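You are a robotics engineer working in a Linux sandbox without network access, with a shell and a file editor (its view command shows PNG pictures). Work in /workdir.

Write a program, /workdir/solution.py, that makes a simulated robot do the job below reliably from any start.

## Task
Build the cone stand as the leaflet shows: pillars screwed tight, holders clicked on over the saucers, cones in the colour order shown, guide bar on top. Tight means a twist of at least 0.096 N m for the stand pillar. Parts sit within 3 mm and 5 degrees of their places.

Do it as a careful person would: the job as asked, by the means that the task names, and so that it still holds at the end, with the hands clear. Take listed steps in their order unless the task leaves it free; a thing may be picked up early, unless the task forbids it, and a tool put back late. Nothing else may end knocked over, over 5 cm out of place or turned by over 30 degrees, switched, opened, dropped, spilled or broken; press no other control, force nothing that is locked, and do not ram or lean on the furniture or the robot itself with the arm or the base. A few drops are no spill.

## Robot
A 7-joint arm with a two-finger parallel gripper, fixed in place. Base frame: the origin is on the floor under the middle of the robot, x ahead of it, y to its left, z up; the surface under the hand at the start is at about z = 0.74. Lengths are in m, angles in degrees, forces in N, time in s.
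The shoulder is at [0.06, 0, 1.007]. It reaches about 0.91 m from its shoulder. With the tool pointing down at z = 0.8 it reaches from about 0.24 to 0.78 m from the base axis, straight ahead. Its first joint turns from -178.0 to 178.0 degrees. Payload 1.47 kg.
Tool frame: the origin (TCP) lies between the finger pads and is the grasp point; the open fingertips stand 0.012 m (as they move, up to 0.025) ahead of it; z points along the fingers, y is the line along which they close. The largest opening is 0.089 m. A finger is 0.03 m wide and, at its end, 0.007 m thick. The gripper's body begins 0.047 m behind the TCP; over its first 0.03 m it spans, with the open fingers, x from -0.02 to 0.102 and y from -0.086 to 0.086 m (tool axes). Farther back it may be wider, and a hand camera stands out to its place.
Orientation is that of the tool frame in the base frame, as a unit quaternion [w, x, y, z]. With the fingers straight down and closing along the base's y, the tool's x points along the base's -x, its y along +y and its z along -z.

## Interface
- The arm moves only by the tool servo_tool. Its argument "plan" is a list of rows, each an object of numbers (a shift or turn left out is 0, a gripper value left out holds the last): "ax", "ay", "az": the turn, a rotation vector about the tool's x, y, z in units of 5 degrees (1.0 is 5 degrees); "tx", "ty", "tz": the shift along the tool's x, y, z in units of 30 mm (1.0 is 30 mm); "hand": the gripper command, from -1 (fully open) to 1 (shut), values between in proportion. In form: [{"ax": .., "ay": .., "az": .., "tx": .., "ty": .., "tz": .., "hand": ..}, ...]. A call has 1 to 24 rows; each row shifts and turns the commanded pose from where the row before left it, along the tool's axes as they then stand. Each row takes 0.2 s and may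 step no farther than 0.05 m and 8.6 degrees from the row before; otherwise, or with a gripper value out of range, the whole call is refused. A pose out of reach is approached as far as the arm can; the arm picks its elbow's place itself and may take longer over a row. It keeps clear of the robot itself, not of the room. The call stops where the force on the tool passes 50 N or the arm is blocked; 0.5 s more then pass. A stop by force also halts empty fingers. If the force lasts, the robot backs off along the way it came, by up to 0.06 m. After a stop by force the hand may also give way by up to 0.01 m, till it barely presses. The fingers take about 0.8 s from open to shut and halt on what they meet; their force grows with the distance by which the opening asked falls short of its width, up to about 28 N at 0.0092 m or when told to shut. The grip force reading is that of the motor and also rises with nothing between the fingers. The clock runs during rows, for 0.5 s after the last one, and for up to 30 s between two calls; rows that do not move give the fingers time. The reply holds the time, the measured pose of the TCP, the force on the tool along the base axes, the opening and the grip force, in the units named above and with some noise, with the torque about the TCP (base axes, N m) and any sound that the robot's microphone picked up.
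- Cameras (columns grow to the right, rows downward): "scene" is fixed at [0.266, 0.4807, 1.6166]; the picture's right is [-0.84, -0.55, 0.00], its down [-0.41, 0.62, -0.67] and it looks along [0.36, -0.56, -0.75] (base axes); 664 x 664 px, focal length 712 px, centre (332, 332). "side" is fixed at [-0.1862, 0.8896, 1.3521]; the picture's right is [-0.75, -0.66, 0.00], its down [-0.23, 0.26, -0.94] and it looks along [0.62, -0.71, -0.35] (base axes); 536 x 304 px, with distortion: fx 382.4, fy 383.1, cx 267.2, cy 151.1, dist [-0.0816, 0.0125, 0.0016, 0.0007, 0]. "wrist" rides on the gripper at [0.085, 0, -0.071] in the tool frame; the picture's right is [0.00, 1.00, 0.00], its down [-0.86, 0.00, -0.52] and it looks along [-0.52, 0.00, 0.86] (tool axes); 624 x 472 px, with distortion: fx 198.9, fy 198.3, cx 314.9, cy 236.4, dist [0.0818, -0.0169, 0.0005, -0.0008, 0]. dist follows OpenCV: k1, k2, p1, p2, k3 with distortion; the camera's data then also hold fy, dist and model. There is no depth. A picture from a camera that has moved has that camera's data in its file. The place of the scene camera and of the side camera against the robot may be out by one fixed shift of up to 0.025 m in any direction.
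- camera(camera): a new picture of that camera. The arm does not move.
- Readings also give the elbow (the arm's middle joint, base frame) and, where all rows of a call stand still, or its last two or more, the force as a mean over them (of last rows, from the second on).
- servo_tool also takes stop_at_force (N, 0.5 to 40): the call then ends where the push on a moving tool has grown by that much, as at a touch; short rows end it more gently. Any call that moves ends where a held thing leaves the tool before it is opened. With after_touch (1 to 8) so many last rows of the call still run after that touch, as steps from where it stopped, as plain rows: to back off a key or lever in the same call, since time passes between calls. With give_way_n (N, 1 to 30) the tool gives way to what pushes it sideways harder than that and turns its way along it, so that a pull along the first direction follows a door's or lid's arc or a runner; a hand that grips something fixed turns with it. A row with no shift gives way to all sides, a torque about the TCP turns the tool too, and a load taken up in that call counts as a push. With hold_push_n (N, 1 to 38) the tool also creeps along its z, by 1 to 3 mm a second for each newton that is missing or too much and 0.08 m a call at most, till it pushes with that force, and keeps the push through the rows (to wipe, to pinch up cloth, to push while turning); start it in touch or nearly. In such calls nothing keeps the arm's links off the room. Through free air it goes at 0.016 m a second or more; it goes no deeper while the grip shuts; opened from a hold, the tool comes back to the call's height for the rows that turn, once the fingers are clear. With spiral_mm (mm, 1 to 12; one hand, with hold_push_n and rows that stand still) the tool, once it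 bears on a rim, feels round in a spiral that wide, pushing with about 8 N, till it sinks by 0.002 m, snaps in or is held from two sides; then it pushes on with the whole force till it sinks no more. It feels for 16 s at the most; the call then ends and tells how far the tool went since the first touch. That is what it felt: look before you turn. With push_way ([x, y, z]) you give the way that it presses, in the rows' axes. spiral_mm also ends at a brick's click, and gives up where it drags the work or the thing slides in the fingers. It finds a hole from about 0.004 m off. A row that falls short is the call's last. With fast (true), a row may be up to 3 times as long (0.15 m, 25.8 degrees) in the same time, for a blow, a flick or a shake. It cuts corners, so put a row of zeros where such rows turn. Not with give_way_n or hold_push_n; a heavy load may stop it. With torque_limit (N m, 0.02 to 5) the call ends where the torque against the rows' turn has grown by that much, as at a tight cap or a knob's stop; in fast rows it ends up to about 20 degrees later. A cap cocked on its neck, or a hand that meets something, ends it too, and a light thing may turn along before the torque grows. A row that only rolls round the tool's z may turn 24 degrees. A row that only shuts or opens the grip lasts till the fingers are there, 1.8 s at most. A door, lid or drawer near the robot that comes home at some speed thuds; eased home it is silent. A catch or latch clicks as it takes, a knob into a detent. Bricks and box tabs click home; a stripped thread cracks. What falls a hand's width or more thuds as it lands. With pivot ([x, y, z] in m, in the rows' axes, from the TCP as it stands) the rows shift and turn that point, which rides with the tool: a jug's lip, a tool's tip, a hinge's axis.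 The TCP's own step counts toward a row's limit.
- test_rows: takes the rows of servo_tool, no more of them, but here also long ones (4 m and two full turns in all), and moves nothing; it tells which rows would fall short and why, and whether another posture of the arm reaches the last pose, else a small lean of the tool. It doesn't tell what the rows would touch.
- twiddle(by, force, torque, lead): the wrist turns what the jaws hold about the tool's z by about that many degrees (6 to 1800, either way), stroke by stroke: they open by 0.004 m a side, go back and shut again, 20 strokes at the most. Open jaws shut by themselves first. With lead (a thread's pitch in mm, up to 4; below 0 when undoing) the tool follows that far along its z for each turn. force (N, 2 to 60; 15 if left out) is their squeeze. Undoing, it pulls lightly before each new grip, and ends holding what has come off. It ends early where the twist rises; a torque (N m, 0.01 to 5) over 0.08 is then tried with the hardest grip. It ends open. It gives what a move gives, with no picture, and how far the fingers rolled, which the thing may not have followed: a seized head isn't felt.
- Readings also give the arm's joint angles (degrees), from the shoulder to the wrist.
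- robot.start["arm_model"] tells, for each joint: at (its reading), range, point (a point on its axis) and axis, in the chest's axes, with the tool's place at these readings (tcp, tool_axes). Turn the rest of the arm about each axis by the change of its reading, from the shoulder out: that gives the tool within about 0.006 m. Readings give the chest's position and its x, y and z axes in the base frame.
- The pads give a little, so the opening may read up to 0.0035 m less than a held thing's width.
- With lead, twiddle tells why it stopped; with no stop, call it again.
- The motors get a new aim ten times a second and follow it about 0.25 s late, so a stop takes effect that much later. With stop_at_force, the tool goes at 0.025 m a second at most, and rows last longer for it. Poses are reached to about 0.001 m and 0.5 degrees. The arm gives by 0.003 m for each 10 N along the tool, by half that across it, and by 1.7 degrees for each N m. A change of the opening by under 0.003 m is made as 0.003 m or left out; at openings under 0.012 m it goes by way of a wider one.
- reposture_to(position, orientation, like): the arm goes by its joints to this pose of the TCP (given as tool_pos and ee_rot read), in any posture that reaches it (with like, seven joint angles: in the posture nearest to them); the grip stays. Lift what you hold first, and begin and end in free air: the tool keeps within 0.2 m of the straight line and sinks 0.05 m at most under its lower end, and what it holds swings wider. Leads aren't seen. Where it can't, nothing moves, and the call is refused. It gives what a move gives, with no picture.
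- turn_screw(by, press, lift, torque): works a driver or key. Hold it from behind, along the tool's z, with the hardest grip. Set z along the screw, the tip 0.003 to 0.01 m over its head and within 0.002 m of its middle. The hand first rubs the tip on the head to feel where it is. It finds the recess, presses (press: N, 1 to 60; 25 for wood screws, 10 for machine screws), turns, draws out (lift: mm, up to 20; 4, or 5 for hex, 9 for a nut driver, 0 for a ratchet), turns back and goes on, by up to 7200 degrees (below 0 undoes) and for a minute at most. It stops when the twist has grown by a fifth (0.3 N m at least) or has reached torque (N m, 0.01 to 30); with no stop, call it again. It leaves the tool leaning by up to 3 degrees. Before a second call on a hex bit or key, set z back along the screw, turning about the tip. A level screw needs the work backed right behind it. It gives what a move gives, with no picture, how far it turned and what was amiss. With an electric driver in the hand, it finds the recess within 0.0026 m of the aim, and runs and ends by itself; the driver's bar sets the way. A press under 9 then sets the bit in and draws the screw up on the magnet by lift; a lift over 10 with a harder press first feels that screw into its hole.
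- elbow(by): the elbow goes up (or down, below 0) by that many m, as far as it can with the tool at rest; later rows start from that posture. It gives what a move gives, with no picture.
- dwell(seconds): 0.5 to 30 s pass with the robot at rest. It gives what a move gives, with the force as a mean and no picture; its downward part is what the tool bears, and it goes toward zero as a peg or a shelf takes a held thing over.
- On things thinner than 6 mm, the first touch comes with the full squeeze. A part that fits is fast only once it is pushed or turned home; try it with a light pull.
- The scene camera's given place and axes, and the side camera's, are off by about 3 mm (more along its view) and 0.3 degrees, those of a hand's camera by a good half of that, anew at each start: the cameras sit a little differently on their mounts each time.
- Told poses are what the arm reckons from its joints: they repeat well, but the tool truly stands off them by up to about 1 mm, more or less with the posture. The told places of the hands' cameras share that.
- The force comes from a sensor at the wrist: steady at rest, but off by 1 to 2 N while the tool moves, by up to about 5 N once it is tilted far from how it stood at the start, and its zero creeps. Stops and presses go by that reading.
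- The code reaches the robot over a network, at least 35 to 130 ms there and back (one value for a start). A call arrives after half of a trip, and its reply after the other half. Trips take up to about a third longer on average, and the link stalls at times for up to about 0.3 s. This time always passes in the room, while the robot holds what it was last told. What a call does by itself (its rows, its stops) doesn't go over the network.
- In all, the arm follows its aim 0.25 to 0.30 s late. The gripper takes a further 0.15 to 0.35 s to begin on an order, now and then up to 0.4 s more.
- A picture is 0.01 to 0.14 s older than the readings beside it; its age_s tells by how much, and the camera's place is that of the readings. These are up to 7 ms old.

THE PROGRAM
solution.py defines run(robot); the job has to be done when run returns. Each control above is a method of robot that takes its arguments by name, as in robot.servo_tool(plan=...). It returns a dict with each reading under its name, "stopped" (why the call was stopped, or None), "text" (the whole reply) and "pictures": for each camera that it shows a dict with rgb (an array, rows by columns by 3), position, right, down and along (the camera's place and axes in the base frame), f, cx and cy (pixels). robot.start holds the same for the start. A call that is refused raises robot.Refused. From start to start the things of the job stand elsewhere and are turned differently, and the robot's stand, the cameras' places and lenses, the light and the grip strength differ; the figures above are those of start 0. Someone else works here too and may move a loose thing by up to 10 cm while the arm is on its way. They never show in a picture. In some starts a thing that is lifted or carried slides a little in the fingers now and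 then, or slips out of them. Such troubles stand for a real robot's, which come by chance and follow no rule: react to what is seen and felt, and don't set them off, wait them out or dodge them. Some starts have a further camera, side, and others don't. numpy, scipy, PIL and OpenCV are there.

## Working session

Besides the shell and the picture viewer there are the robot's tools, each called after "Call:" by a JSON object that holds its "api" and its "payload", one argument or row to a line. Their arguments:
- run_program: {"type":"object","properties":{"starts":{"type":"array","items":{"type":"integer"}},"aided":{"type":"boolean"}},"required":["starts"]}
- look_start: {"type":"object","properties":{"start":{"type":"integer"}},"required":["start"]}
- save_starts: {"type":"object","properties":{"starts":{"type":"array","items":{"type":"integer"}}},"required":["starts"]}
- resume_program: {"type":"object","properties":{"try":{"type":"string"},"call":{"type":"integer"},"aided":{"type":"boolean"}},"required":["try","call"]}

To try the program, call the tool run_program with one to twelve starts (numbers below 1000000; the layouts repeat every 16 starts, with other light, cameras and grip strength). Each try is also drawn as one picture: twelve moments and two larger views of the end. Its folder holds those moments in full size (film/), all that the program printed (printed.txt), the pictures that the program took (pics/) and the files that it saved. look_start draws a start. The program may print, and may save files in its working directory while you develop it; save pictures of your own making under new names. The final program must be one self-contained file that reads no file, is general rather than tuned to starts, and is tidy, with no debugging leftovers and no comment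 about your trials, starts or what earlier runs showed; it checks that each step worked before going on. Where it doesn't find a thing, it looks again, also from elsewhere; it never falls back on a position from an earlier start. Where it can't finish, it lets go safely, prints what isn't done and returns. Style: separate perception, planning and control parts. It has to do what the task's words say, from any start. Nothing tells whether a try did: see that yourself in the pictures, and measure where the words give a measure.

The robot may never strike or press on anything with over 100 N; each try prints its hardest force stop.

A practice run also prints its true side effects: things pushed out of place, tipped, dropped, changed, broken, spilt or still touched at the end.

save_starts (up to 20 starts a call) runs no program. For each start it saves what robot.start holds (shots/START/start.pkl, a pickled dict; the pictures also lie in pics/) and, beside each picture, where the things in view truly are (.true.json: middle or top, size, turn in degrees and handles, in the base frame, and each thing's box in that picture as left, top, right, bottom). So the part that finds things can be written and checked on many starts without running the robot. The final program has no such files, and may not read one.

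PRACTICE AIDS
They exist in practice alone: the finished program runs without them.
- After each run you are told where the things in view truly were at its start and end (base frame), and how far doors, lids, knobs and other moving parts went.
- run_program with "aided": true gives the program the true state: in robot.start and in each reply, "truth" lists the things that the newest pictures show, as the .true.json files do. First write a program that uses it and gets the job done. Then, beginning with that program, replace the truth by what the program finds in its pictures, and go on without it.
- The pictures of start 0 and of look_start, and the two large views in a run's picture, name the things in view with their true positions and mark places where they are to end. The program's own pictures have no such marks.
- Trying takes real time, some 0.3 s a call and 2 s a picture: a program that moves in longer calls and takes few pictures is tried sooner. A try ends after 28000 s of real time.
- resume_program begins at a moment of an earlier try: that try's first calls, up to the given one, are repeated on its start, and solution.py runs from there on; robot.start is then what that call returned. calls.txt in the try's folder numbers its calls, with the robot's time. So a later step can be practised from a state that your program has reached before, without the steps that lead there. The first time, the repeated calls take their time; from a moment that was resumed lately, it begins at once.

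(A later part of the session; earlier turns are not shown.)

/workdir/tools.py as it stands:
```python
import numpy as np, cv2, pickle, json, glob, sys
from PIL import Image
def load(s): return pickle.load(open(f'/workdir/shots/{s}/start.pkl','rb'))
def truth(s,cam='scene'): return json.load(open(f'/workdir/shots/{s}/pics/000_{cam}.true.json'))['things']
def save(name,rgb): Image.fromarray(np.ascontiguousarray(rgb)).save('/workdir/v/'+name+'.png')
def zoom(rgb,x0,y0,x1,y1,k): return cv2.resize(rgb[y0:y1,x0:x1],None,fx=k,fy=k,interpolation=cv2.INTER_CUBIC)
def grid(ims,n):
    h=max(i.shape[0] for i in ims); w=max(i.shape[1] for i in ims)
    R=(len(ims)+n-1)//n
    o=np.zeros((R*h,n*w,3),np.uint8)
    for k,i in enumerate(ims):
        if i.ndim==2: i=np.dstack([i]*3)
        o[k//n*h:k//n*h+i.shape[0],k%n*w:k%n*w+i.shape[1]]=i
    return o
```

View /workdir/v/a.png

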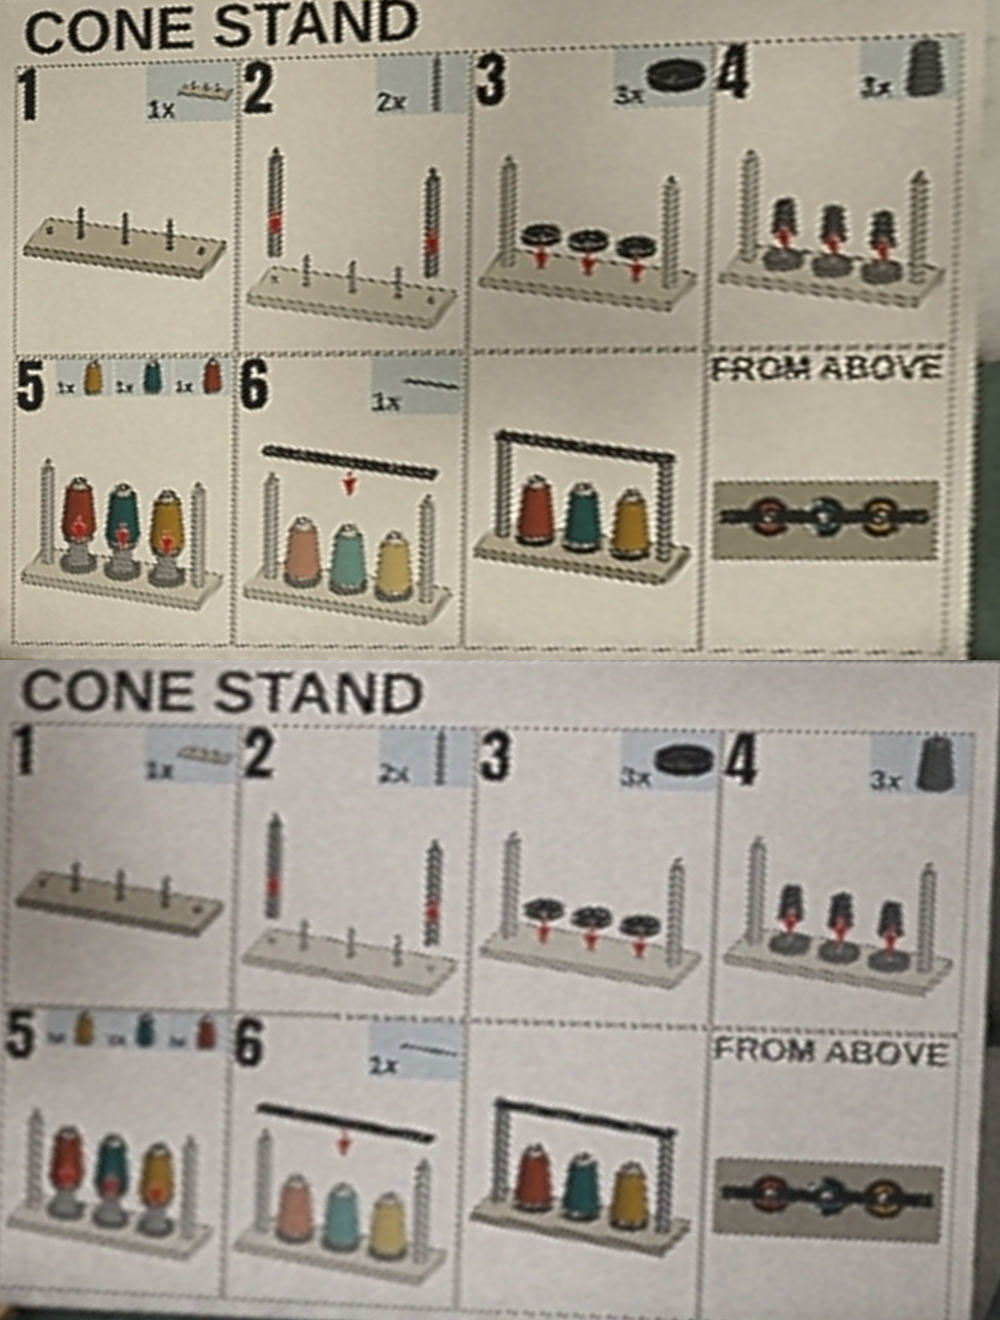

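View /workdir/runs/002_start17/pics/000_scene.png

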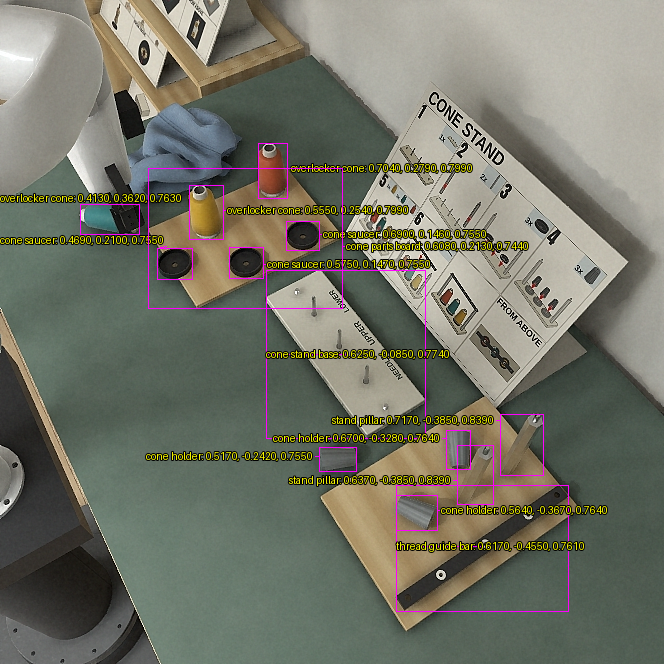

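```bash
cd /workdir
cat > lib0.py <<'E'
import numpy as np, time, pickle
from scipy.spatial.transform import Rotation as Rot
def qmat(q): return Rot.from_quat([q[1],q[2],q[3],q[0]]).as_matrix()
def mquat(R):
    q=Rot.from_matrix(R).as_quat(); return [float(q[3]),float(q[0]),float(q[1]),float(q[2])]
def rz(d): return Rot.from_euler('z',d,degrees=True).as_matrix()
def ry(d): return Rot.from_euler('y',d,degrees=True).as_matrix()
def rx(d): return Rot.from_euler('x',d,degrees=True).as_matrix()
def down(yaw,tilt=0): return rz(yaw)@rx(180)@ry(tilt)   # tool x heading yaw; tilt>0: z leans toward tool x
class A:
    def __init__(s,robot):
        s.r=robot; s.n=0; s.take(robot.start); s.hand=-1
    def take(s,o):
        s.o=o; s.p=np.array(o['tool_pos']); s.R=qmat(o['ee_rot']); return o
    def say(s,tag=''):
        o=s.o; print(tag,'t',o['clock'],'p',o['tool_pos'],'F',o['force'],'T',o['wrist_torque'],'w',o['width'],o['grasp_force'],'q',o['joint angles'],o['stopped'])
    def rows(s,p,R,step=0.04,ang=7.5,n=None):
        rv=Rot.from_matrix(s.R.T@R).as_rotvec(); d=p-s.p
        n=n or int(max(1,np.ceil(np.linalg.norm(d)/step),np.ceil(np.degrees(np.linalg.norm(rv))/ang)))
        out=[]
        for i in range(n):
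            Ri=s.R@Rot.from_rotvec(rv*i/n).as_matrix()
            t=Ri.T@d/n/0.03; a=np.degrees(rv)/n/5
            out.append(dict(tx=t[0],ty=t[1],tz=t[2],ax=a[0],ay=a[1],az=a[2]))
        return [{k:float(v) for k,v in r.items()} for r in out]
    def go(s,p,R=None,step=0.04,ang=7.5,**k):
        p=np.array(p,float); R=s.R if R is None else R
        rows=s.rows(p,R,step,ang)
        while rows:
            s.take(s.r.servo_tool(plan=rows[:24],**k)); rows=rows[24:]
            if s.o['stopped']: break
        e=s.p-p; print('  go err mm',(e*1000).round(1),'deg',np.degrees(Rot.from_matrix(s.R@R.T).as_rotvec()).round(2),s.o['stopped'])
        return s.o
    def grip(s,h,n=1):
        return s.take(s.r.servo_tool(plan=[dict(hand=h)]+[{}]*(n-1)))
    def rep(s,p,R,like=None):
        k=dict(like=list(like)) if like is not None else {}
        return s.take(s.r.reposture_to(position=[float(x) for x in p],orientation=mquat(R),**k))
    def pic(s,cam='wrist',name=None):
        o=s.r.camera(camera=cam); 
        pickle.dump(dict(o,tool_pos=s.o['tool_pos'],ee_rot=s.o['ee_rot']),open(name or 'p%02d.pkl'%s.n,'wb')); s.n+=1
        return o
E
cat > solution.py <<'E'
import sys; sys.path.insert(0,'/workdir')
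from lib0 import *
def run(robot):
    a=A(robot)
    t=time.time()
    o=a.rep([0.5,-0.1,1.05],down(0),like=[-12,0,0,100,0,80,-12]); print(o['text']); print(o.keys(),time.time()-t)
    t=time.time()
    o=a.go([0.6,-0.1,1.0]); print(o['text']); print(o.keys(),list(o['pictures']),time.time()-t)
    t=time.time()
    o=a.pic(); print(o['text'],o.keys(),time.time()-t)
    a.go([0.66,-0.1,0.88]); a.say(); a.pic()
    a.go([0.66,-0.1,0.85],down(-6,20)); a.say(); a.pic(); a.pic('scene')
    a.go([0.6,-0.1,1.0],down(0))
    a.go([0.62,-0.36,1.0],down(0,25)); a.say(); a.pic()
    a.go([0.58,-0.36,0.97],down(0,45)); a.say(); a.pic()
    a.go([0.5,-0.35,1.0],down(0,0))
    a.go([0.5,-0.35,0.83],down(90,0)); a.say(); a.pic(); a.pic('scene')
    a.go([0.5,-0.35,1.0],down(0,0))
    a.go([0.55,0.2,1.0],down(0,0)); a.pic()
    a.go([0.56,0.2,0.9],down(0,20)); a.say(); a.pic()
    a.go([0.619,0.17,0.9],down(0,0)); a.say(); a.pic()
    a.go([0.619,0.17,0.81],down(0,0)); a.say(); a.pic()
    a.go([0.5,0.0,1.0],down(0,0)); a.pic('scene'); a.pic('side')
    for h in (1,0.5,0,-0.5,-1):
        o=a.grip(h); a.say(h); a.pic()
    print(robot.test_rows(plan=[dict(tx=12.0)]))
E
```

```text
(no output)
```

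Call:
{"api": "run_program", "payload": {
  "starts": [0],
  "aided": true
}}

```text
start 0: the program ran to its end; ended at 48 s after 40 calls; force stops 0; side effects: none; picture: runs/004_start0/film.png
truly, at the start (base frame, m): cone stand base middle [0.646, -0.101, 0.774], turned -96.0 degrees; cone saucer middle [0.468, 0.174, 0.754], turned -169.0 degrees; overlocker cone middle [0.711, 0.288, 0.799], turned -75.0 degrees; cone saucer middle [0.619, 0.17, 0.755], turned -109.0 degrees; overlocker cone middle [0.546, 0.261, 0.799], turned 91.0 degrees; cone saucer middle [0.712, 0.15, 0.755], turned 90.0 degrees; overlocker cone middle [0.617, 0.25, 0.799], turned 90.0 degrees; thread guide bar middle [0.617, -0.455, 0.761], turned 0.0 degrees; stand pillar middle [0.637, -0.385, 0.839], turned 90.0 degrees; stand pillar middle [0.717, -0.385, 0.839], turned 90.0 degrees; cone holder middle [0.554, -0.373, 0.764], turned -87.0 degrees; cone holder middle [0.489, -0.345, 0.764], turned -175.0 degrees; cone holder middle [0.538, -0.239, 0.755], turned 45.0 degrees; pillar parts board middle [0.617, -0.38, 0.749], turned -90.0 degrees
truly, at the end (base frame, m): cone stand base middle [0.646, -0.101, 0.774], turned -96.0 degrees; cone saucer middle [0.468, 0.174, 0.754], turned -169.0 degrees; overlocker cone middle [0.711, 0.288, 0.799], turned -75.0 degrees; cone saucer middle [0.619, 0.17, 0.755], turned -109.0 degrees; overlocker cone middle [0.546, 0.261, 0.799], turned 91.0 degrees; cone saucer middle [0.712, 0.15, 0.755], turned 90.0 degrees; overlocker cone middle [0.617, 0.25, 0.799], turned 91.0 degrees; thread guide bar middle [0.617, -0.455, 0.761], turned 0.0 degrees; stand pillar middle [0.637, -0.385, 0.839], turned 90.0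 degrees; stand pillar middle [0.717, -0.385, 0.839], turned 90.0 degrees; cone holder middle [0.554, -0.373, 0.764], turned -87.0 degrees; cone holder middle [0.489, -0.345, 0.764], turned -175.0 degrees; cone holder middle [0.538, -0.239, 0.755], turned 45.0 degrees; cone parts board middle [0.617, 0.2, 0.744], turned -90.0 degrees; cone stand leaflet middle [0.862, -0.089, 0.873], turned -90.0 degrees
ed': None, 'text': 'would fall short: row 1 (row 1: the arm is stretched; short by 0.121 m and 0.0 degrees; no clear posture reaches the last pose from here)', 'would fall short': 'row 1 (row 1: the arm is stretched; short by 0.121 m and 0.0 degrees; no clear posture reaches the last pose from here)', 'truth': [{'name': 'cone stand base', 'centre': [0.646, -0.101, 0.774], 'size': [0.3, 0.11, 0.068], 'yaw': -96.0, 'tilt': 0, 'foot_top_z': [0.74, 0.808]}, {'name': 'cone saucer', 'centre': [0.468, 0.174, 0.754], 'size': [0.058, 0.058, 0.012], 'yaw': -169.0, 'tilt': 17, 'foot_top_z': [0.738, 0.77]}, {'name': 'overlocker cone', 'centre': [0.711, 0.288, 0.799], 'size': [0.055, 0.055, 0.1], 'yaw': -75.0, 'tilt': 0, 'foot_top_z': [0.749, 0.849]}, {'name': 'cone saucer', 'centre': [0.619, 0.17, 0.755], 'size': [0.058, 0.058, 0.012], 'yaw': -109.0, 'tilt': 0, 'foot_top_z': [0.749, 0.761]}, {'name': 'overlocker cone', 'centre': [0.546, 0.261, 0.799], 'size': [0.055, 0.055, 0.1], 'yaw': 91.0, 'tilt': 0, 'foot_top_z': [0.749, 0.849]}, {'name': 'cone saucer', 'centre': [0.712, 0.15, 0.755], 'size': [0.058, 0.058, 0.012], 'yaw': 90.0, 'tilt': 0, 'foot_top_z': [0.749, 0.761]}, {'name': 'overlocker cone', 'centre': [0.617, 0.25, 0.799], 'size': [0.055, 0.055, 0.1], 'yaw': 91.0, 'tilt': 0, 'foot_top_z': [0.749, 0.849]}, {'name': 'thread guide bar', 'centre': [0.617, -0.455, 0.761], 'size':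 [0.28, 0.02, 0.008], 'yaw': 0.0, 'tilt': 0, 'foot_top_z': [0.757, 0.765]}, {'name': 'stand pillar', 'centre': [0.637, -0.385, 0.839], 'size': [0.017, 0.02, 0.18], 'yaw': 90.0, 'tilt': 0, 'foot_top_z': [0.749, 0.929]}, {'name': 'stand pillar', 'centre': [0.717, -0.385, 0.839], 'size': [0.017, 0.02, 0.18], 'yaw': 90.0, 'tilt': 0, 'foot_top_z': [0.749, 0.929]}, {'name': 'cone holder', 'centre': [0.554, -0.373, 0.764], 'size': [0.035, 0.035, 0.05], 'yaw': -87.0, 'tilt': 96, 'foot_top_z': [0.743, 0.785]}, {'name': 'cone holder', 'centre': [0.489, -0.345, 0.764], 'size': [0.035, 0.035, 0.05], 'yaw': -175.0, 'tilt': 96, 'foot_top_z': [0.74, 0.788]}, {'name': 'cone holder', 'centre': [0.538, -0.239, 0.755], 'size': [0.035, 0.035, 0.05], 'yaw': 45.0, 'tilt': 96, 'foot_top_z': [0.731, 0.779]}, {'name': 'cone parts board', 'centre': [0.617, 0.2, 0.744], 'size': [0.2, 0.29, 0.009], 'yaw': -90.0, 'tilt': 0, 'foot_top_z': [0.74, 0.749]}, {'name': 'cone stand leaflet', 'centre': [0.862, -0.089, 0.873], 'size': [0.42, 0.193, 0.265], 'yaw': -90.0, 'tilt': 0, 'foot_top_z': [0.74, 1.005]}], 'pictures': {}}
```

```bash
cd /workdir; ls -R runs/004_start0 | head -120 | tr '\n' ' '; cut -c1-420 runs/004_start0/printed.txt | head -90; head -12 runs/004_start0/calls.txt | cut -c1-200
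```

```text
runs/004_start0: calls.txt film film.png p00.pkl p01.pkl p02.pkl p03.pkl p04.pkl p05.pkl p06.pkl p07.pkl p08.pkl p09.pkl p10.pkl p11.pkl p12.pkl p13.pkl p14.pkl p15.pkl p16.pkl p17.pkl p18.pkl pics printed.txt solution.py  runs/004_start0/film: 00_0s.png 01_6s.png 02_10s.png 03_16s.png 04_22s.png 05_22s.png 06_22s.png 07_29s.png 08_36s.png 09_39s.png 10_44s.png 11_48s.png  runs/004_start0/pics: 000_scene.json 000_scene.png 000_side.json 000_side.png 000_wrist.json 000_wrist.png 004_wrist.json 004_wrist.png 006_wrist.json 006_wrist.png 008_wrist.json 008_wrist.png 009_scene.json 009_scene.png 012_wrist.json 012_wrist.png 015_wrist.json 015_wrist.png 019_wrist.json 019_wrist.png 020_scene.json 020_scene.png 024_wrist.json 024_wrist.png 026_wrist.json 026_wrist.png 028_wrist.json 028_wrist.png 031_wrist.json 031_wrist.png 033_scene.json 033_scene.png 034_side.json 034_side.png 036_wrist.json 036_wrist.png 038_wrist.json 038_wrist.png 041_wrist.json 041_wrist.png 043_wrist.json 043_wrist.png 045_wrist.json 045_wrist.png clock: 3.5
tool_pos: [0.5003, -0.0998, 1.0498]
ee_rot: [0.001, 1.0, 0.001, 0.003]
force: [0.0, -0.4, -0.1]
wrist_torque: [0.05, 0.0, 0.0]
width: 0.0889
grasp_force: 0.0
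joint angles: [-20.2, -5.7, 7.0, 109.7, 0.7, 75.8, -13.5]
elbow: [0.0829, -0.0021, 1.304]
chest position: [-0.0001, -0.0, 1.007]
chest axes: [[1.0, 0.0, 0.0], [0.0, 1.0, 0.0], [0.0, 0.0, 1.0]]
dict_keys(['stopped', 'text', 'clock', 'tool_pos', 'ee_rot', 'force', 'wrist_torque', 'width', 'grasp_force', 'joint angles', 'elbow', 'chest position', 'chest axes', 'truth', 'pictures']) 1.7121026515960693
  go err mm [-1.4 -0.5  0. ] deg [ 0.11  0.23 -0.11] None
clock: 5.5
tool_pos: [0.5986, -0.1005, 1.0]
ee_rot: [0.0, 1.0, 0.0, 0.001]
force: [0.2, -0.4, 0.1]
wrist_torque: [0.06, 0.03, 0.0]
width: 0.0889
grasp_force: 0.0
joint angles: [-17.7, 14.2, 8.2, 93.9, -2.1, 72.0, -9.1]
elbow: [0.1788, -0.0298, 1.278]
joints allow a turn about the tool's z of: [190.0, -170.0]
chest position: [-0.0001, -0.0, 1.007]
chest axes: [[1.0, 0.0, 0.0], [0.0, 1.0, 0.0], [0.0, 0.0, 1.0]]
dict_keys(['stopped', 'text', 'clock', 'tool_pos', 'ee_rot', 'force', 'wrist_torque', 'width', 'grasp_force', 'joint angles', 'elbow', "joints allow a turn about the tool's z of", 'chest position', 'chest axes', 'truth', 'pictures']) [] 0.9112112522125244
taken dict_keys(['stopped', 'text', 'taken', 'truth', 'pictures']) 0.6550040245056152
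  go err mm [ 0.   0.1 -0.5] deg [0.   0.11 0.  ] None
 t 7.3 p [0.66, -0.0999, 0.8795] F [0.0, -0.5, -0.4] T [0.08, 0.01, 0.0] w 0.0889 0.0 q [-15.3, 31.5, 7.3, 88.7, -4.4, 60.2, -6.8] None
  go err mm [ 0.8  0.3 -0.4] deg [ 0.04  0.05 -0.16] None
 t 9.5 p [0.6608, -0.0997, 0.8496] F [-0.3, -0.5, 0.1] T [0.07, -0.04, 0.02] w 0.0889 0.0 q [-16.0, 23.6, 6.6, 113.8, -2.9, 23.0, -1.8] None
  go err mm [ 0.2 -1.1  0.4] deg [-0.11  0.    0.23] None
  go err mm [-0.2  2.2 -0.2] deg [0.11 0.18 0.02] None
 t 14.2 p [0.6198, -0.3578, 0.9998] F [0.0, -0.8, 0.0] T [0.1, 0.0, 0.05] w 0.0889 0.0 q [-38.5, 22.8, 2.4, 89.0, 18.0, 49.4, -45.9] None
  go err mm [0.  0.6 0.5] deg [-0.12 -0.18 -0.3 ] None
 t 15.6 p [0.58, -0.3594, 0.9705] F [-0.2, -0.5, 0.0] T [0.05, -0.05, 0.05] w 0.0889 0.1 q [-51.9, 14.0, 13.6, 112.5, 57.1, 28.4, -85.1] None
  go err mm [-1.  -2.5 -0.6] deg [ 0.   -0.11  0.34] None
  go err mm [1.  0.6 0.3] deg [ 0.24  0.08 -0.32] None
 t 21.6 p [0.501, -0.3494, 0.8303] F [0.1, -0.3, 0.1] T [0.04, 0.02, 0.0] w 0.0889 0.1 q [-51.2, 27.6, 14.5, 104.3, -8.7, 49.4, -122.3] None
  go err mm [-1.   1.1 -1. ] deg [-0.34 -0.34 -0.23] None
  go err mm [-3.3 -1.2  1.6] deg [0.   0.34 0.23] None
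  go err mm [-0.2  1.  -0.1] deg [ 0.25  0.19 -0.07] None
 t 31.4 p [0.5598, 0.201, 0.8999] F [-0.1, -0.3, 0.0] T [0.04, -0.03, 0.02] w 0.0889 0.0 q [-4.9, 8.3, 28.7, 126.0, -23.0, 30.1, 41.3] None
  go err mm [0.  0.4 0.9] deg [-0.11 -0.11  0.11] None
 t 33.6 p [0.619, 0.1704, 0.9009] F [-0.3, -0.2, 0.3] T [0.03, -0.05, 0.0] w 0.0889 0.1 q [-5.9, 27.8, 27.9, 94.2, -14.5, 61.5, 26.1] None
  go err mm [ 0.6 -0.4 -0.1] deg [-0.11 -0.11  0.11] None
 t 35.8 p [0.6196, 0.1696, 0.8099] F [-0.3, -0.5, 0.5] T [0.06, -0.05, 0.01] w 0.0889 0.0 q [-5.6, 35.4, 26.5, 98.8, -19.8, 50.3, 29.4] None
  go err mm [ 0.2 -0.  -1. ] deg [-0.11 -0.11  0.11] None
1 t 41.2 p [0.5002, -0.0, 0.999] F [-0.2, -0.3, 0.4] T [0.06, -0.03, -0.01] w 0.0 22.4 q [-25.9, -7.5, 24.7, 119.1, 3.3, 67.6, -2.8] None
0.5 t 42.7 p [0.5002, -0.0, 0.9991] F [-0.1, -0.5, 0.4] T [0.08, -0.03, 0.0] w 0.0218 0.0 q [-25.9, -7.5, 24.6, 119.1, 3.3, 67.6, -2.8] None
0 t 44.3 p [0.5002, -0.0, 0.999] F [-0.3, -0.5, 0.4] T [0.09, -0.05, 0.0] w 0.0449 0.1 q [-25.9, -7.5, 24.6, 119.1, 3.3, 67.6, -2.8] None
-0.5 t 45.7 p [0.5002, -0.0, 0.999] F [0.1, -0.4, 0.3] T [0.07, 0.01, 0.0] w 0.0667 0.1 q [-25.9, -7.5, 24.7, 119.1, 3.3, 67.6, -2.8] None
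-1 t 47.3 p [0.5002, -0.0, 0.999] F [-0.2, -0.5, 0.1] T [0.09, -0.03, 0.0] w 0.0889 0.1 q [-25.9, -7.5, 24.6, 119.1, 3.3, 67.6, -2.8] None
{'stopped': None, 'text': 'would fall short: row 1 (row 1: the arm is stretched; short by 0.121 m and 0.0 degrees; no clear posture reaches the last pose from here)', 'would fall short': 'row 1 (row 1: the arm is stretched; short by 0.121 m and 0.0 degrees; no clear posture reaches the last pose from here)', 'truth': [{'name': 'cone stand base', 'centre': [0.646, -0.101, 0.774], 'size': [0.3, 0.11, 0.068], 'yaw': -96
1 3.5 s reposture_to
2 5.5 s servo_tool
3 5.7 s camera
4 7.3 s servo_tool
5 7.4 s camera
6 9.5 s servo_tool
7 9.6 s camera
8 9.7 s camera
9 11.4 s servo_tool
10 14.2 s servo_tool
11 14.3 s camera
12 15.6 s servo_tool
```

```bash
cd /workdir; python3 -c "
from tools import *
d='runs/004_start0/pics/'
L=lambda n: np.array(Image.open(d+n+'.png').convert('RGB'))
save('a',grid([L(n+'_wrist') for n in '004 006 008 012 015 019'.split()],2))
save('b',grid([L(n+'_wrist') for n in '024 026 028 031 036 041'.split()],2))
save('c',grid([L(n+'_scene') for n in '009 020'.split()],2))
"
```

```text
(no output)
```

View /workdir/v/a.png

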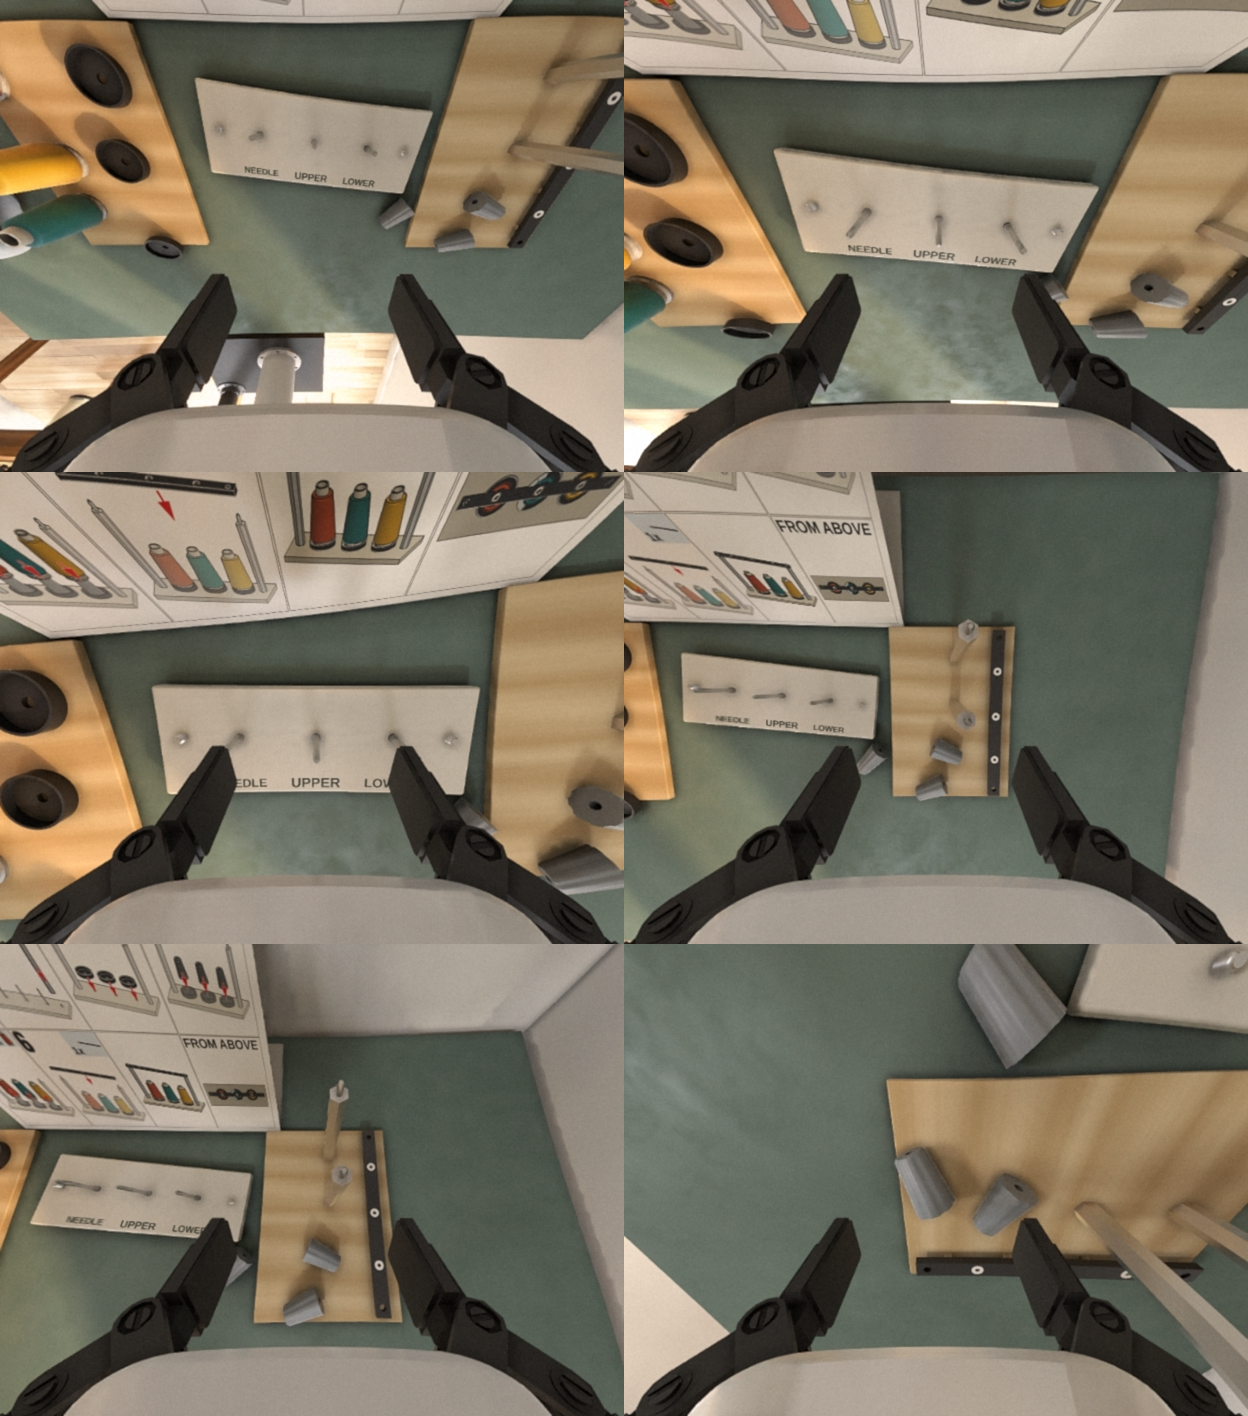

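View /workdir/v/b.png

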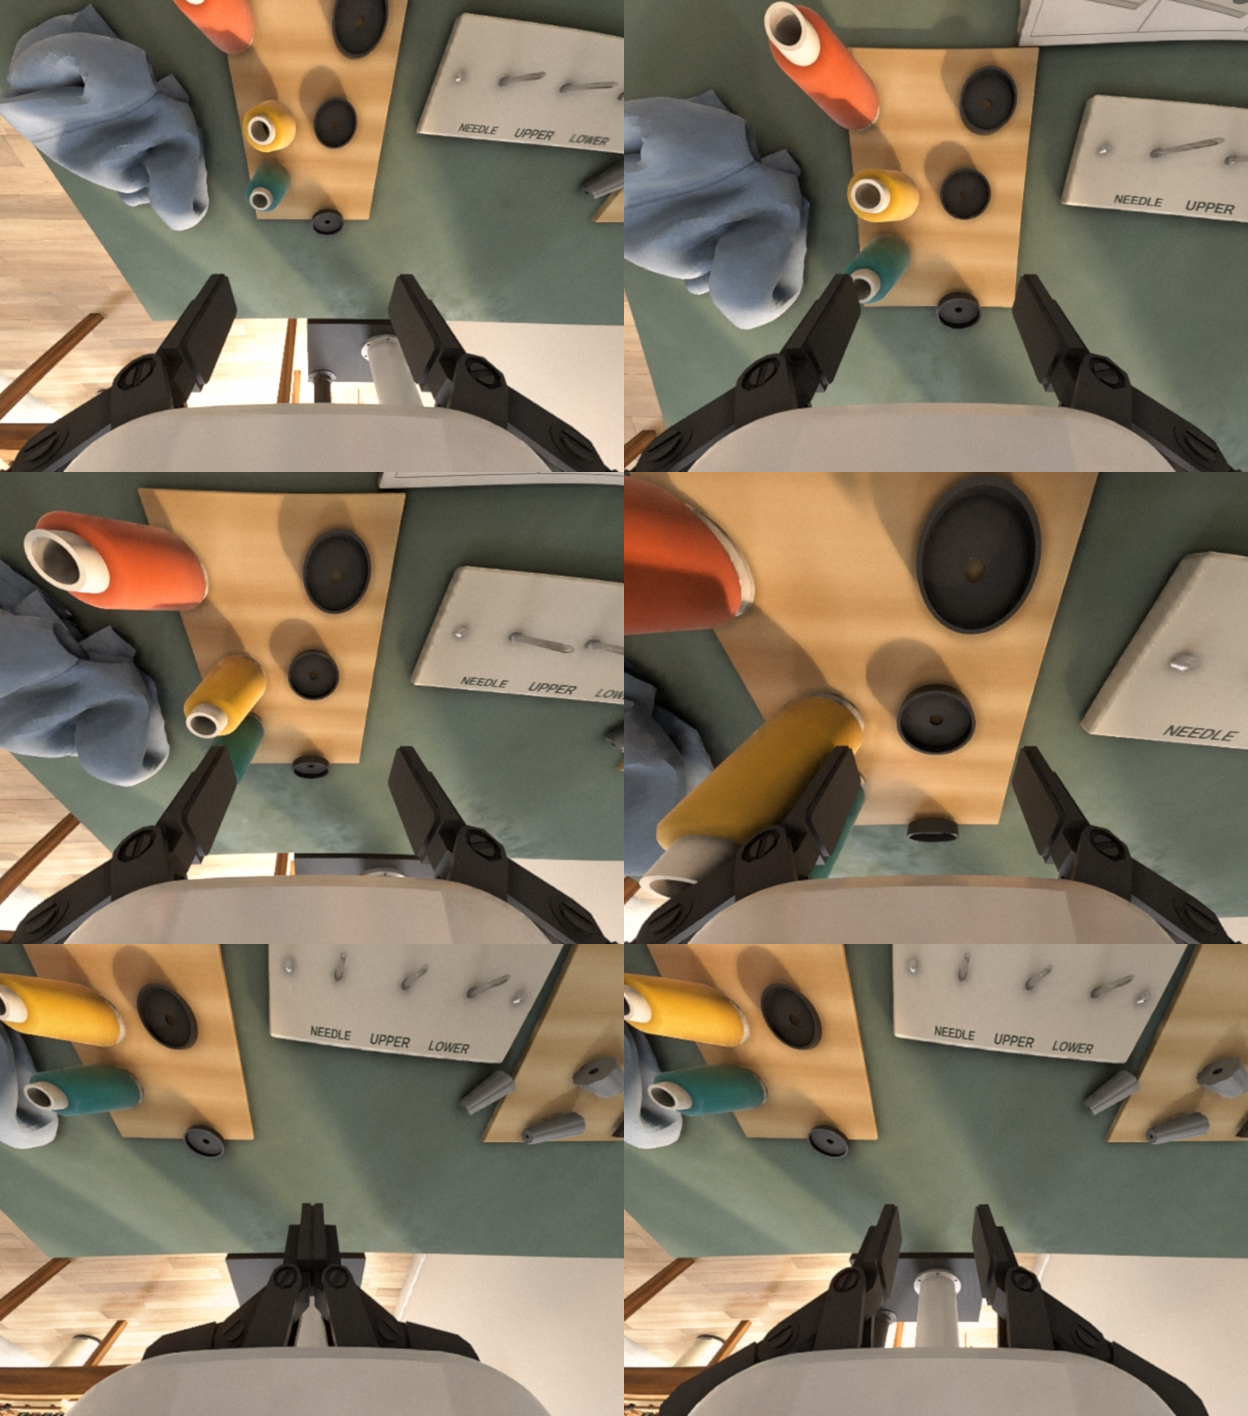

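View /workdir/v/c.png

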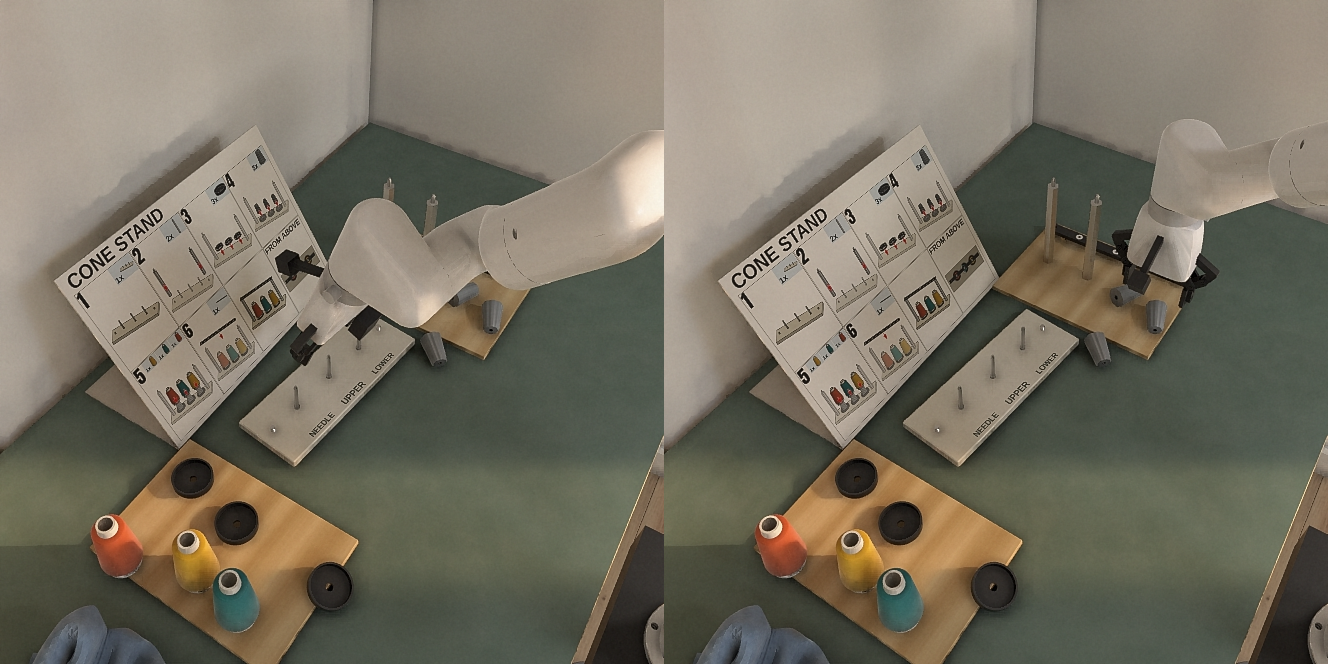

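```bash
cd /workdir; cat > solution.py <<'E'
import sys; sys.path.insert(0,'/workdir')
from lib0 import *
def run(robot):
    a=A(robot)
    c=robot.start['pictures']['scene']
    al=np.array(c['along']); z=-np.array(c['right']); z/=np.linalg.norm(z); al=al-z*(z@al); al/=np.linalg.norm(al)
    p=np.array(c['position'])+0.55*al+0.1*z
    a.rep([0.5,-0.1,1.05],down(0),like=[-12,0,0,100,0,80,-12])
    R=np.c_[-al,np.cross(z,-al),z]
    a.rep(p,R); a.go(p,R); a.say(); a.pic('scene')
    for h in (-0.3,0.55,1):
        a.grip(h); a.say(); a.pic('scene')
    a.go(p,R@rz(90)); a.go(p,R@rz(90)); a.say(); a.pic('scene')
    a.grip(-1); a.pic('scene')
    a.go(p,R@rz(179)); a.go(p,R@rz(180)); a.say(); a.pic('scene')
E
cat >> tools.py <<'E'
from scipy.spatial.transform import Rotation as Rot
def qmat(q): return Rot.from_quat([q[1],q[2],q[3],q[0]]).as_matrix()
class Cam:
    def __init__(s,p):
        s.rgb=p['rgb']; s.o=np.array(p['position'],float); s.R=np.array([p['right'],p['down'],p['along']],float)
        s.K=np.array([[p['f'],0,p['cx']],[0,p.get('fy',p['f']),p['cy']],[0,0,1]]); s.d=np.array(p.get('dist',[0]*5),float)
    def proj(s,P):
        q=(np.reshape(P,(-1,3))-s.o)@s.R.T
        return cv2.projectPoints(q,np.zeros(3),np.zeros(3),s.K,s.d)[0].reshape(-1,2)
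    def ray(s,uv):
        n=cv2.undistortPoints(np.reshape(uv,(-1,1,2)).astype(float),s.K,s.d).reshape(-1,2)
        return np.c_[n,np.ones(len(n))]@s.R
    def hit(s,uv,z):
        r=s.ray(uv); return s.o+r*((z-s.o[2])/r[:,2])[:,None]
    def plane(s,o,ex,ey,x0,x1,y0,y1,res,ticks=0.01):
        X,Y=np.meshgrid(np.arange(x0,x1,res),np.arange(y0,y1,res))
        P=np.array(o)+X[...,None]*np.array(ex)+Y[...,None]*np.array(ey)
        uv=s.proj(P).reshape(*X.shape,2).astype(np.float32)
        im=cv2.remap(s.rgb,uv[...,0],uv[...,1],cv2.INTER_CUBIC)
        if ticks:
            for x in np.arange(np.ceil(x0/ticks),x1/ticks):
                for y in np.arange(np.ceil(y0/ticks),y1/ticks):
                    big=(x%5==0 and y%5==0)
                    cv2.circle(im,(int(round((x*ticks-x0)/res)),int(round((y*ticks-y0)/res))),3 if x==0 and y==0 else 2 if big else 1,(255,0,0) if big else (0,255,255),-1)
        return im
def pk(run,n,cam=None):
    o=pickle.load(open(glob.glob(f'/workdir/runs/{run:03d}_*/p{n:02d}.pkl')[0],'rb'))
    c=Cam(list(o['pictures'].values())[0]); c.tp=np.array(o['tool_pos']); c.tR=qmat(o['ee_rot']); c.truth=o.get('truth'); return c
E
```

```text
(no output)
```

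Call:
{"api": "run_program", "payload": {
  "starts": [0]
}}

```text
start 0: the program ran to its end; ended at 21 s after 18 calls; force stops 0; side effects: none; picture: runs/005_start0/film.png
truly, at the start (base frame, m): cone stand base middle [0.646, -0.101, 0.774], turned -96.0 degrees; cone saucer middle [0.468, 0.174, 0.754], turned -169.0 degrees; overlocker cone middle [0.711, 0.288, 0.799], turned -75.0 degrees; cone saucer middle [0.619, 0.17, 0.755], turned -109.0 degrees; overlocker cone middle [0.546, 0.261, 0.799], turned 91.0 degrees; cone saucer middle [0.712, 0.15, 0.755], turned 90.0 degrees; overlocker cone middle [0.617, 0.25, 0.799], turned 90.0 degrees; thread guide bar middle [0.617, -0.455, 0.761], turned 0.0 degrees; stand pillar middle [0.637, -0.385, 0.839], turned 90.0 degrees; stand pillar middle [0.717, -0.385, 0.839], turned 90.0 degrees; cone holder middle [0.554, -0.373, 0.764], turned -87.0 degrees; cone holder middle [0.489, -0.345, 0.764], turned -175.0 degrees; cone holder middle [0.538, -0.239, 0.755], turned 45.0 degrees; pillar parts board middle [0.617, -0.38, 0.749], turned -90.0 degrees
truly, at the end (base frame, m): cone stand base middle [0.646, -0.101, 0.774], turned -96.0 degrees; cone saucer middle [0.468, 0.174, 0.754], turned -169.0 degrees; overlocker cone middle [0.711, 0.288, 0.799], turned -75.0 degrees; cone saucer middle [0.619, 0.17, 0.755], turned -109.0 degrees; overlocker cone middle [0.546, 0.261, 0.799], turned 91.0 degrees; cone saucer middle [0.712, 0.15, 0.755], turned 90.0 degrees; overlocker cone middle [0.617, 0.25, 0.799], turned 90.0 degrees; thread guide bar middle [0.617, -0.455, 0.761], turned 0.0 degrees; stand pillar middle [0.637, -0.385, 0.839], turned 90.0 degrees; stand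 pillar middle [0.717, -0.385, 0.839], turned 90.0 degrees; cone holder middle [0.554, -0.373, 0.764], turned -87.0 degrees; cone holder middle [0.489, -0.345, 0.764], turned -175.0 degrees; cone holder middle [0.538, -0.239, 0.755], turned 45.0 degrees
  go err mm [ 0.6 -0.2  0.5] deg [ 0.1  -0.1  -0.13] None
 t 8.4 p [0.5509, 0.2291, 1.2066] F [-0.5, -1.4, 0.3] T [-0.02, 0.03, 0.12] w 0.0889 0.1 q [43.6, -22.1, -17.3, 126.8, 159.3, 16.0, 151.9] None
 t 10.1 p [0.5506, 0.229, 1.2064] F [-0.4, -1.0, 0.3] T [-0.02, 0.03, 0.08] w 0.0581 0.1 q [43.6, -22.2, -17.2, 126.8, 159.3, 16.0, 151.8] None
 t 11.9 p [0.5506, 0.229, 1.2064] F [-0.3, -1.0, 0.3] T [-0.02, 0.03, 0.08] w 0.0199 0.1 q [43.6, -22.2, -17.2, 126.8, 159.3, 16.0, 151.8] None
 t 13.6 p [0.5506, 0.229, 1.2064] F [-0.7, -1.0, 0.4] T [-0.03, 0.05, 0.06] w 0.0 22.3 q [43.6, -22.2, -17.2, 126.8, 159.3, 16.1, 151.8] None
  go err mm [ 1.1 -1.2 -0.6] deg [-31.72 -20.98   0.33] None
  go err mm [ 1.  -1.1 -0.5] deg [-31.3  -20.68   0.34] None
 t 16.9 p [0.5513, 0.2282, 1.2056] F [-0.8, -1.0, 0.4] T [-0.03, 0.04, 0.05] w 0.0 22.7 q [71.8, -28.8, -43.1, 125.2, 174.9, 12.9, 176.5] None
  go err mm [ 1.3 -1.6 -0.5] deg [-105.17  -69.58    0.17] None
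  go err mm [ 1.9 -2.6 -0.3] deg [-105.23  -70.31    0.51] None
 t 20.9 p [0.5522, 0.2267, 1.2058] F [-0.2, -0.7, 0.1] T [0.0, 0.01, 0.05] w 0.0889 0.0 q [74.0, -29.8, -45.2, 124.9, 174.4, 12.5, 176.4] None
```

```bash
cd /workdir; cat > solution.py <<'E'
import sys; sys.path.insert(0,'/workdir')
from lib0 import *
def run(robot):
    a=A(robot)
    c=robot.start['pictures']['scene']
    al=np.array(c['along']); z=-np.array(c['right']); z/=np.linalg.norm(z); al=al-z*(z@al); al/=np.linalg.norm(al)
    p=np.array(c['position'])+0.55*al+0.1*z
    R=np.c_[-al,np.cross(z,-al),z]
    a.rep(p,R@rz(-90)); a.go(p,R@rz(-90)); a.say(); a.pic('scene')
    a.grip(1); a.pic('scene'); a.grip(-1)
    a.go(p,R@rz(-180)); a.say(); a.pic('scene')
E
```

```text
(no output)
```

Call:
{"api": "run_program", "payload": {
  "starts": [0],
  "aided": true
}}

```text
start 0: the program ran to its end; ended at 11 s after 8 calls; force stops 0; side effects: none; picture: runs/006_start0/film.png
truly, at the start (base frame, m): cone stand base middle [0.646, -0.101, 0.774], turned -96.0 degrees; cone saucer middle [0.468, 0.174, 0.754], turned -169.0 degrees; overlocker cone middle [0.711, 0.288, 0.799], turned -75.0 degrees; cone saucer middle [0.619, 0.17, 0.755], turned -109.0 degrees; overlocker cone middle [0.546, 0.261, 0.799], turned 91.0 degrees; cone saucer middle [0.712, 0.15, 0.755], turned 90.0 degrees; overlocker cone middle [0.617, 0.25, 0.799], turned 90.0 degrees; thread guide bar middle [0.617, -0.455, 0.761], turned 0.0 degrees; stand pillar middle [0.637, -0.385, 0.839], turned 90.0 degrees; stand pillar middle [0.717, -0.385, 0.839], turned 90.0 degrees; cone holder middle [0.554, -0.373, 0.764], turned -87.0 degrees; cone holder middle [0.489, -0.345, 0.764], turned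 -175.0 degrees; cone holder middle [0.538, -0.239, 0.755], turned 45.0 degrees; pillar parts board middle [0.617, -0.38, 0.749], turned -90.0 degrees
truly, at the end (base frame, m): cone stand base middle [0.646, -0.101, 0.774], turned -96.0 degrees; cone saucer middle [0.468, 0.174, 0.754], turned -169.0 degrees; overlocker cone middle [0.711, 0.288, 0.799], turned -75.0 degrees; cone saucer middle [0.619, 0.17, 0.755], turned -109.0 degrees; overlocker cone middle [0.546, 0.261, 0.799], turned 91.0 degrees; cone saucer middle [0.712, 0.15, 0.755], turned 90.0 degrees; overlocker cone middle [0.617, 0.25, 0.799], turned 90.0 degrees; thread guide bar middle [0.617, -0.455, 0.761], turned 0.0 degrees; stand pillar middle [0.637, -0.385, 0.839], turned 90.0 degrees; stand pillar middle [0.717, -0.385, 0.839], turned 90.0 degrees; cone holder middle [0.554, -0.373, 0.764], turned -87.0 degrees; cone holder middle [0.489, -0.345, 0.764], turned -175.0 degrees; cone holder middle [0.538, -0.239, 0.755], turned 45.0 degrees
  go err mm [ 0.3 -0.9 -0.5] deg [-0.31  0.21 -0.34] None
 t 4.5 p [0.5506, 0.2284, 1.2056] F [-0.3, -1.2, 0.4] T [-0.03, 0.05, 0.1] w 0.0889 0.0 q [-14.8, -27.4, 34.2, 131.2, 142.5, 27.0, 98.0] None
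  go err mm [ 0.4 -0.7 -0.1] deg [ 0.17 -0.05 -0.05] None
 t 11.3 p [0.5507, 0.2286, 1.206] F [-0.5, -1.1, 0.2] T [-0.01, 0.02, 0.09] w 0.0889 0.0 q [-28.7, -33.7, 44.4, 133.0, 140.0, 33.4, 17.9] None
```

```bash
cd /workdir; python3 -c "
from tools import *
ims=[]
for r,n,ax in ((5,0,1),(5,2,1),(6,0,0),(6,2,1)):
    c=pk(r,n); im=c.plane(c.tp,c.tR[:,ax],c.tR[:,2],-0.12,0.12,-0.24,0.04,0.0004)
    ims.append(im)
save('a',grid(ims,2))
"
```

```text
(no output)
```

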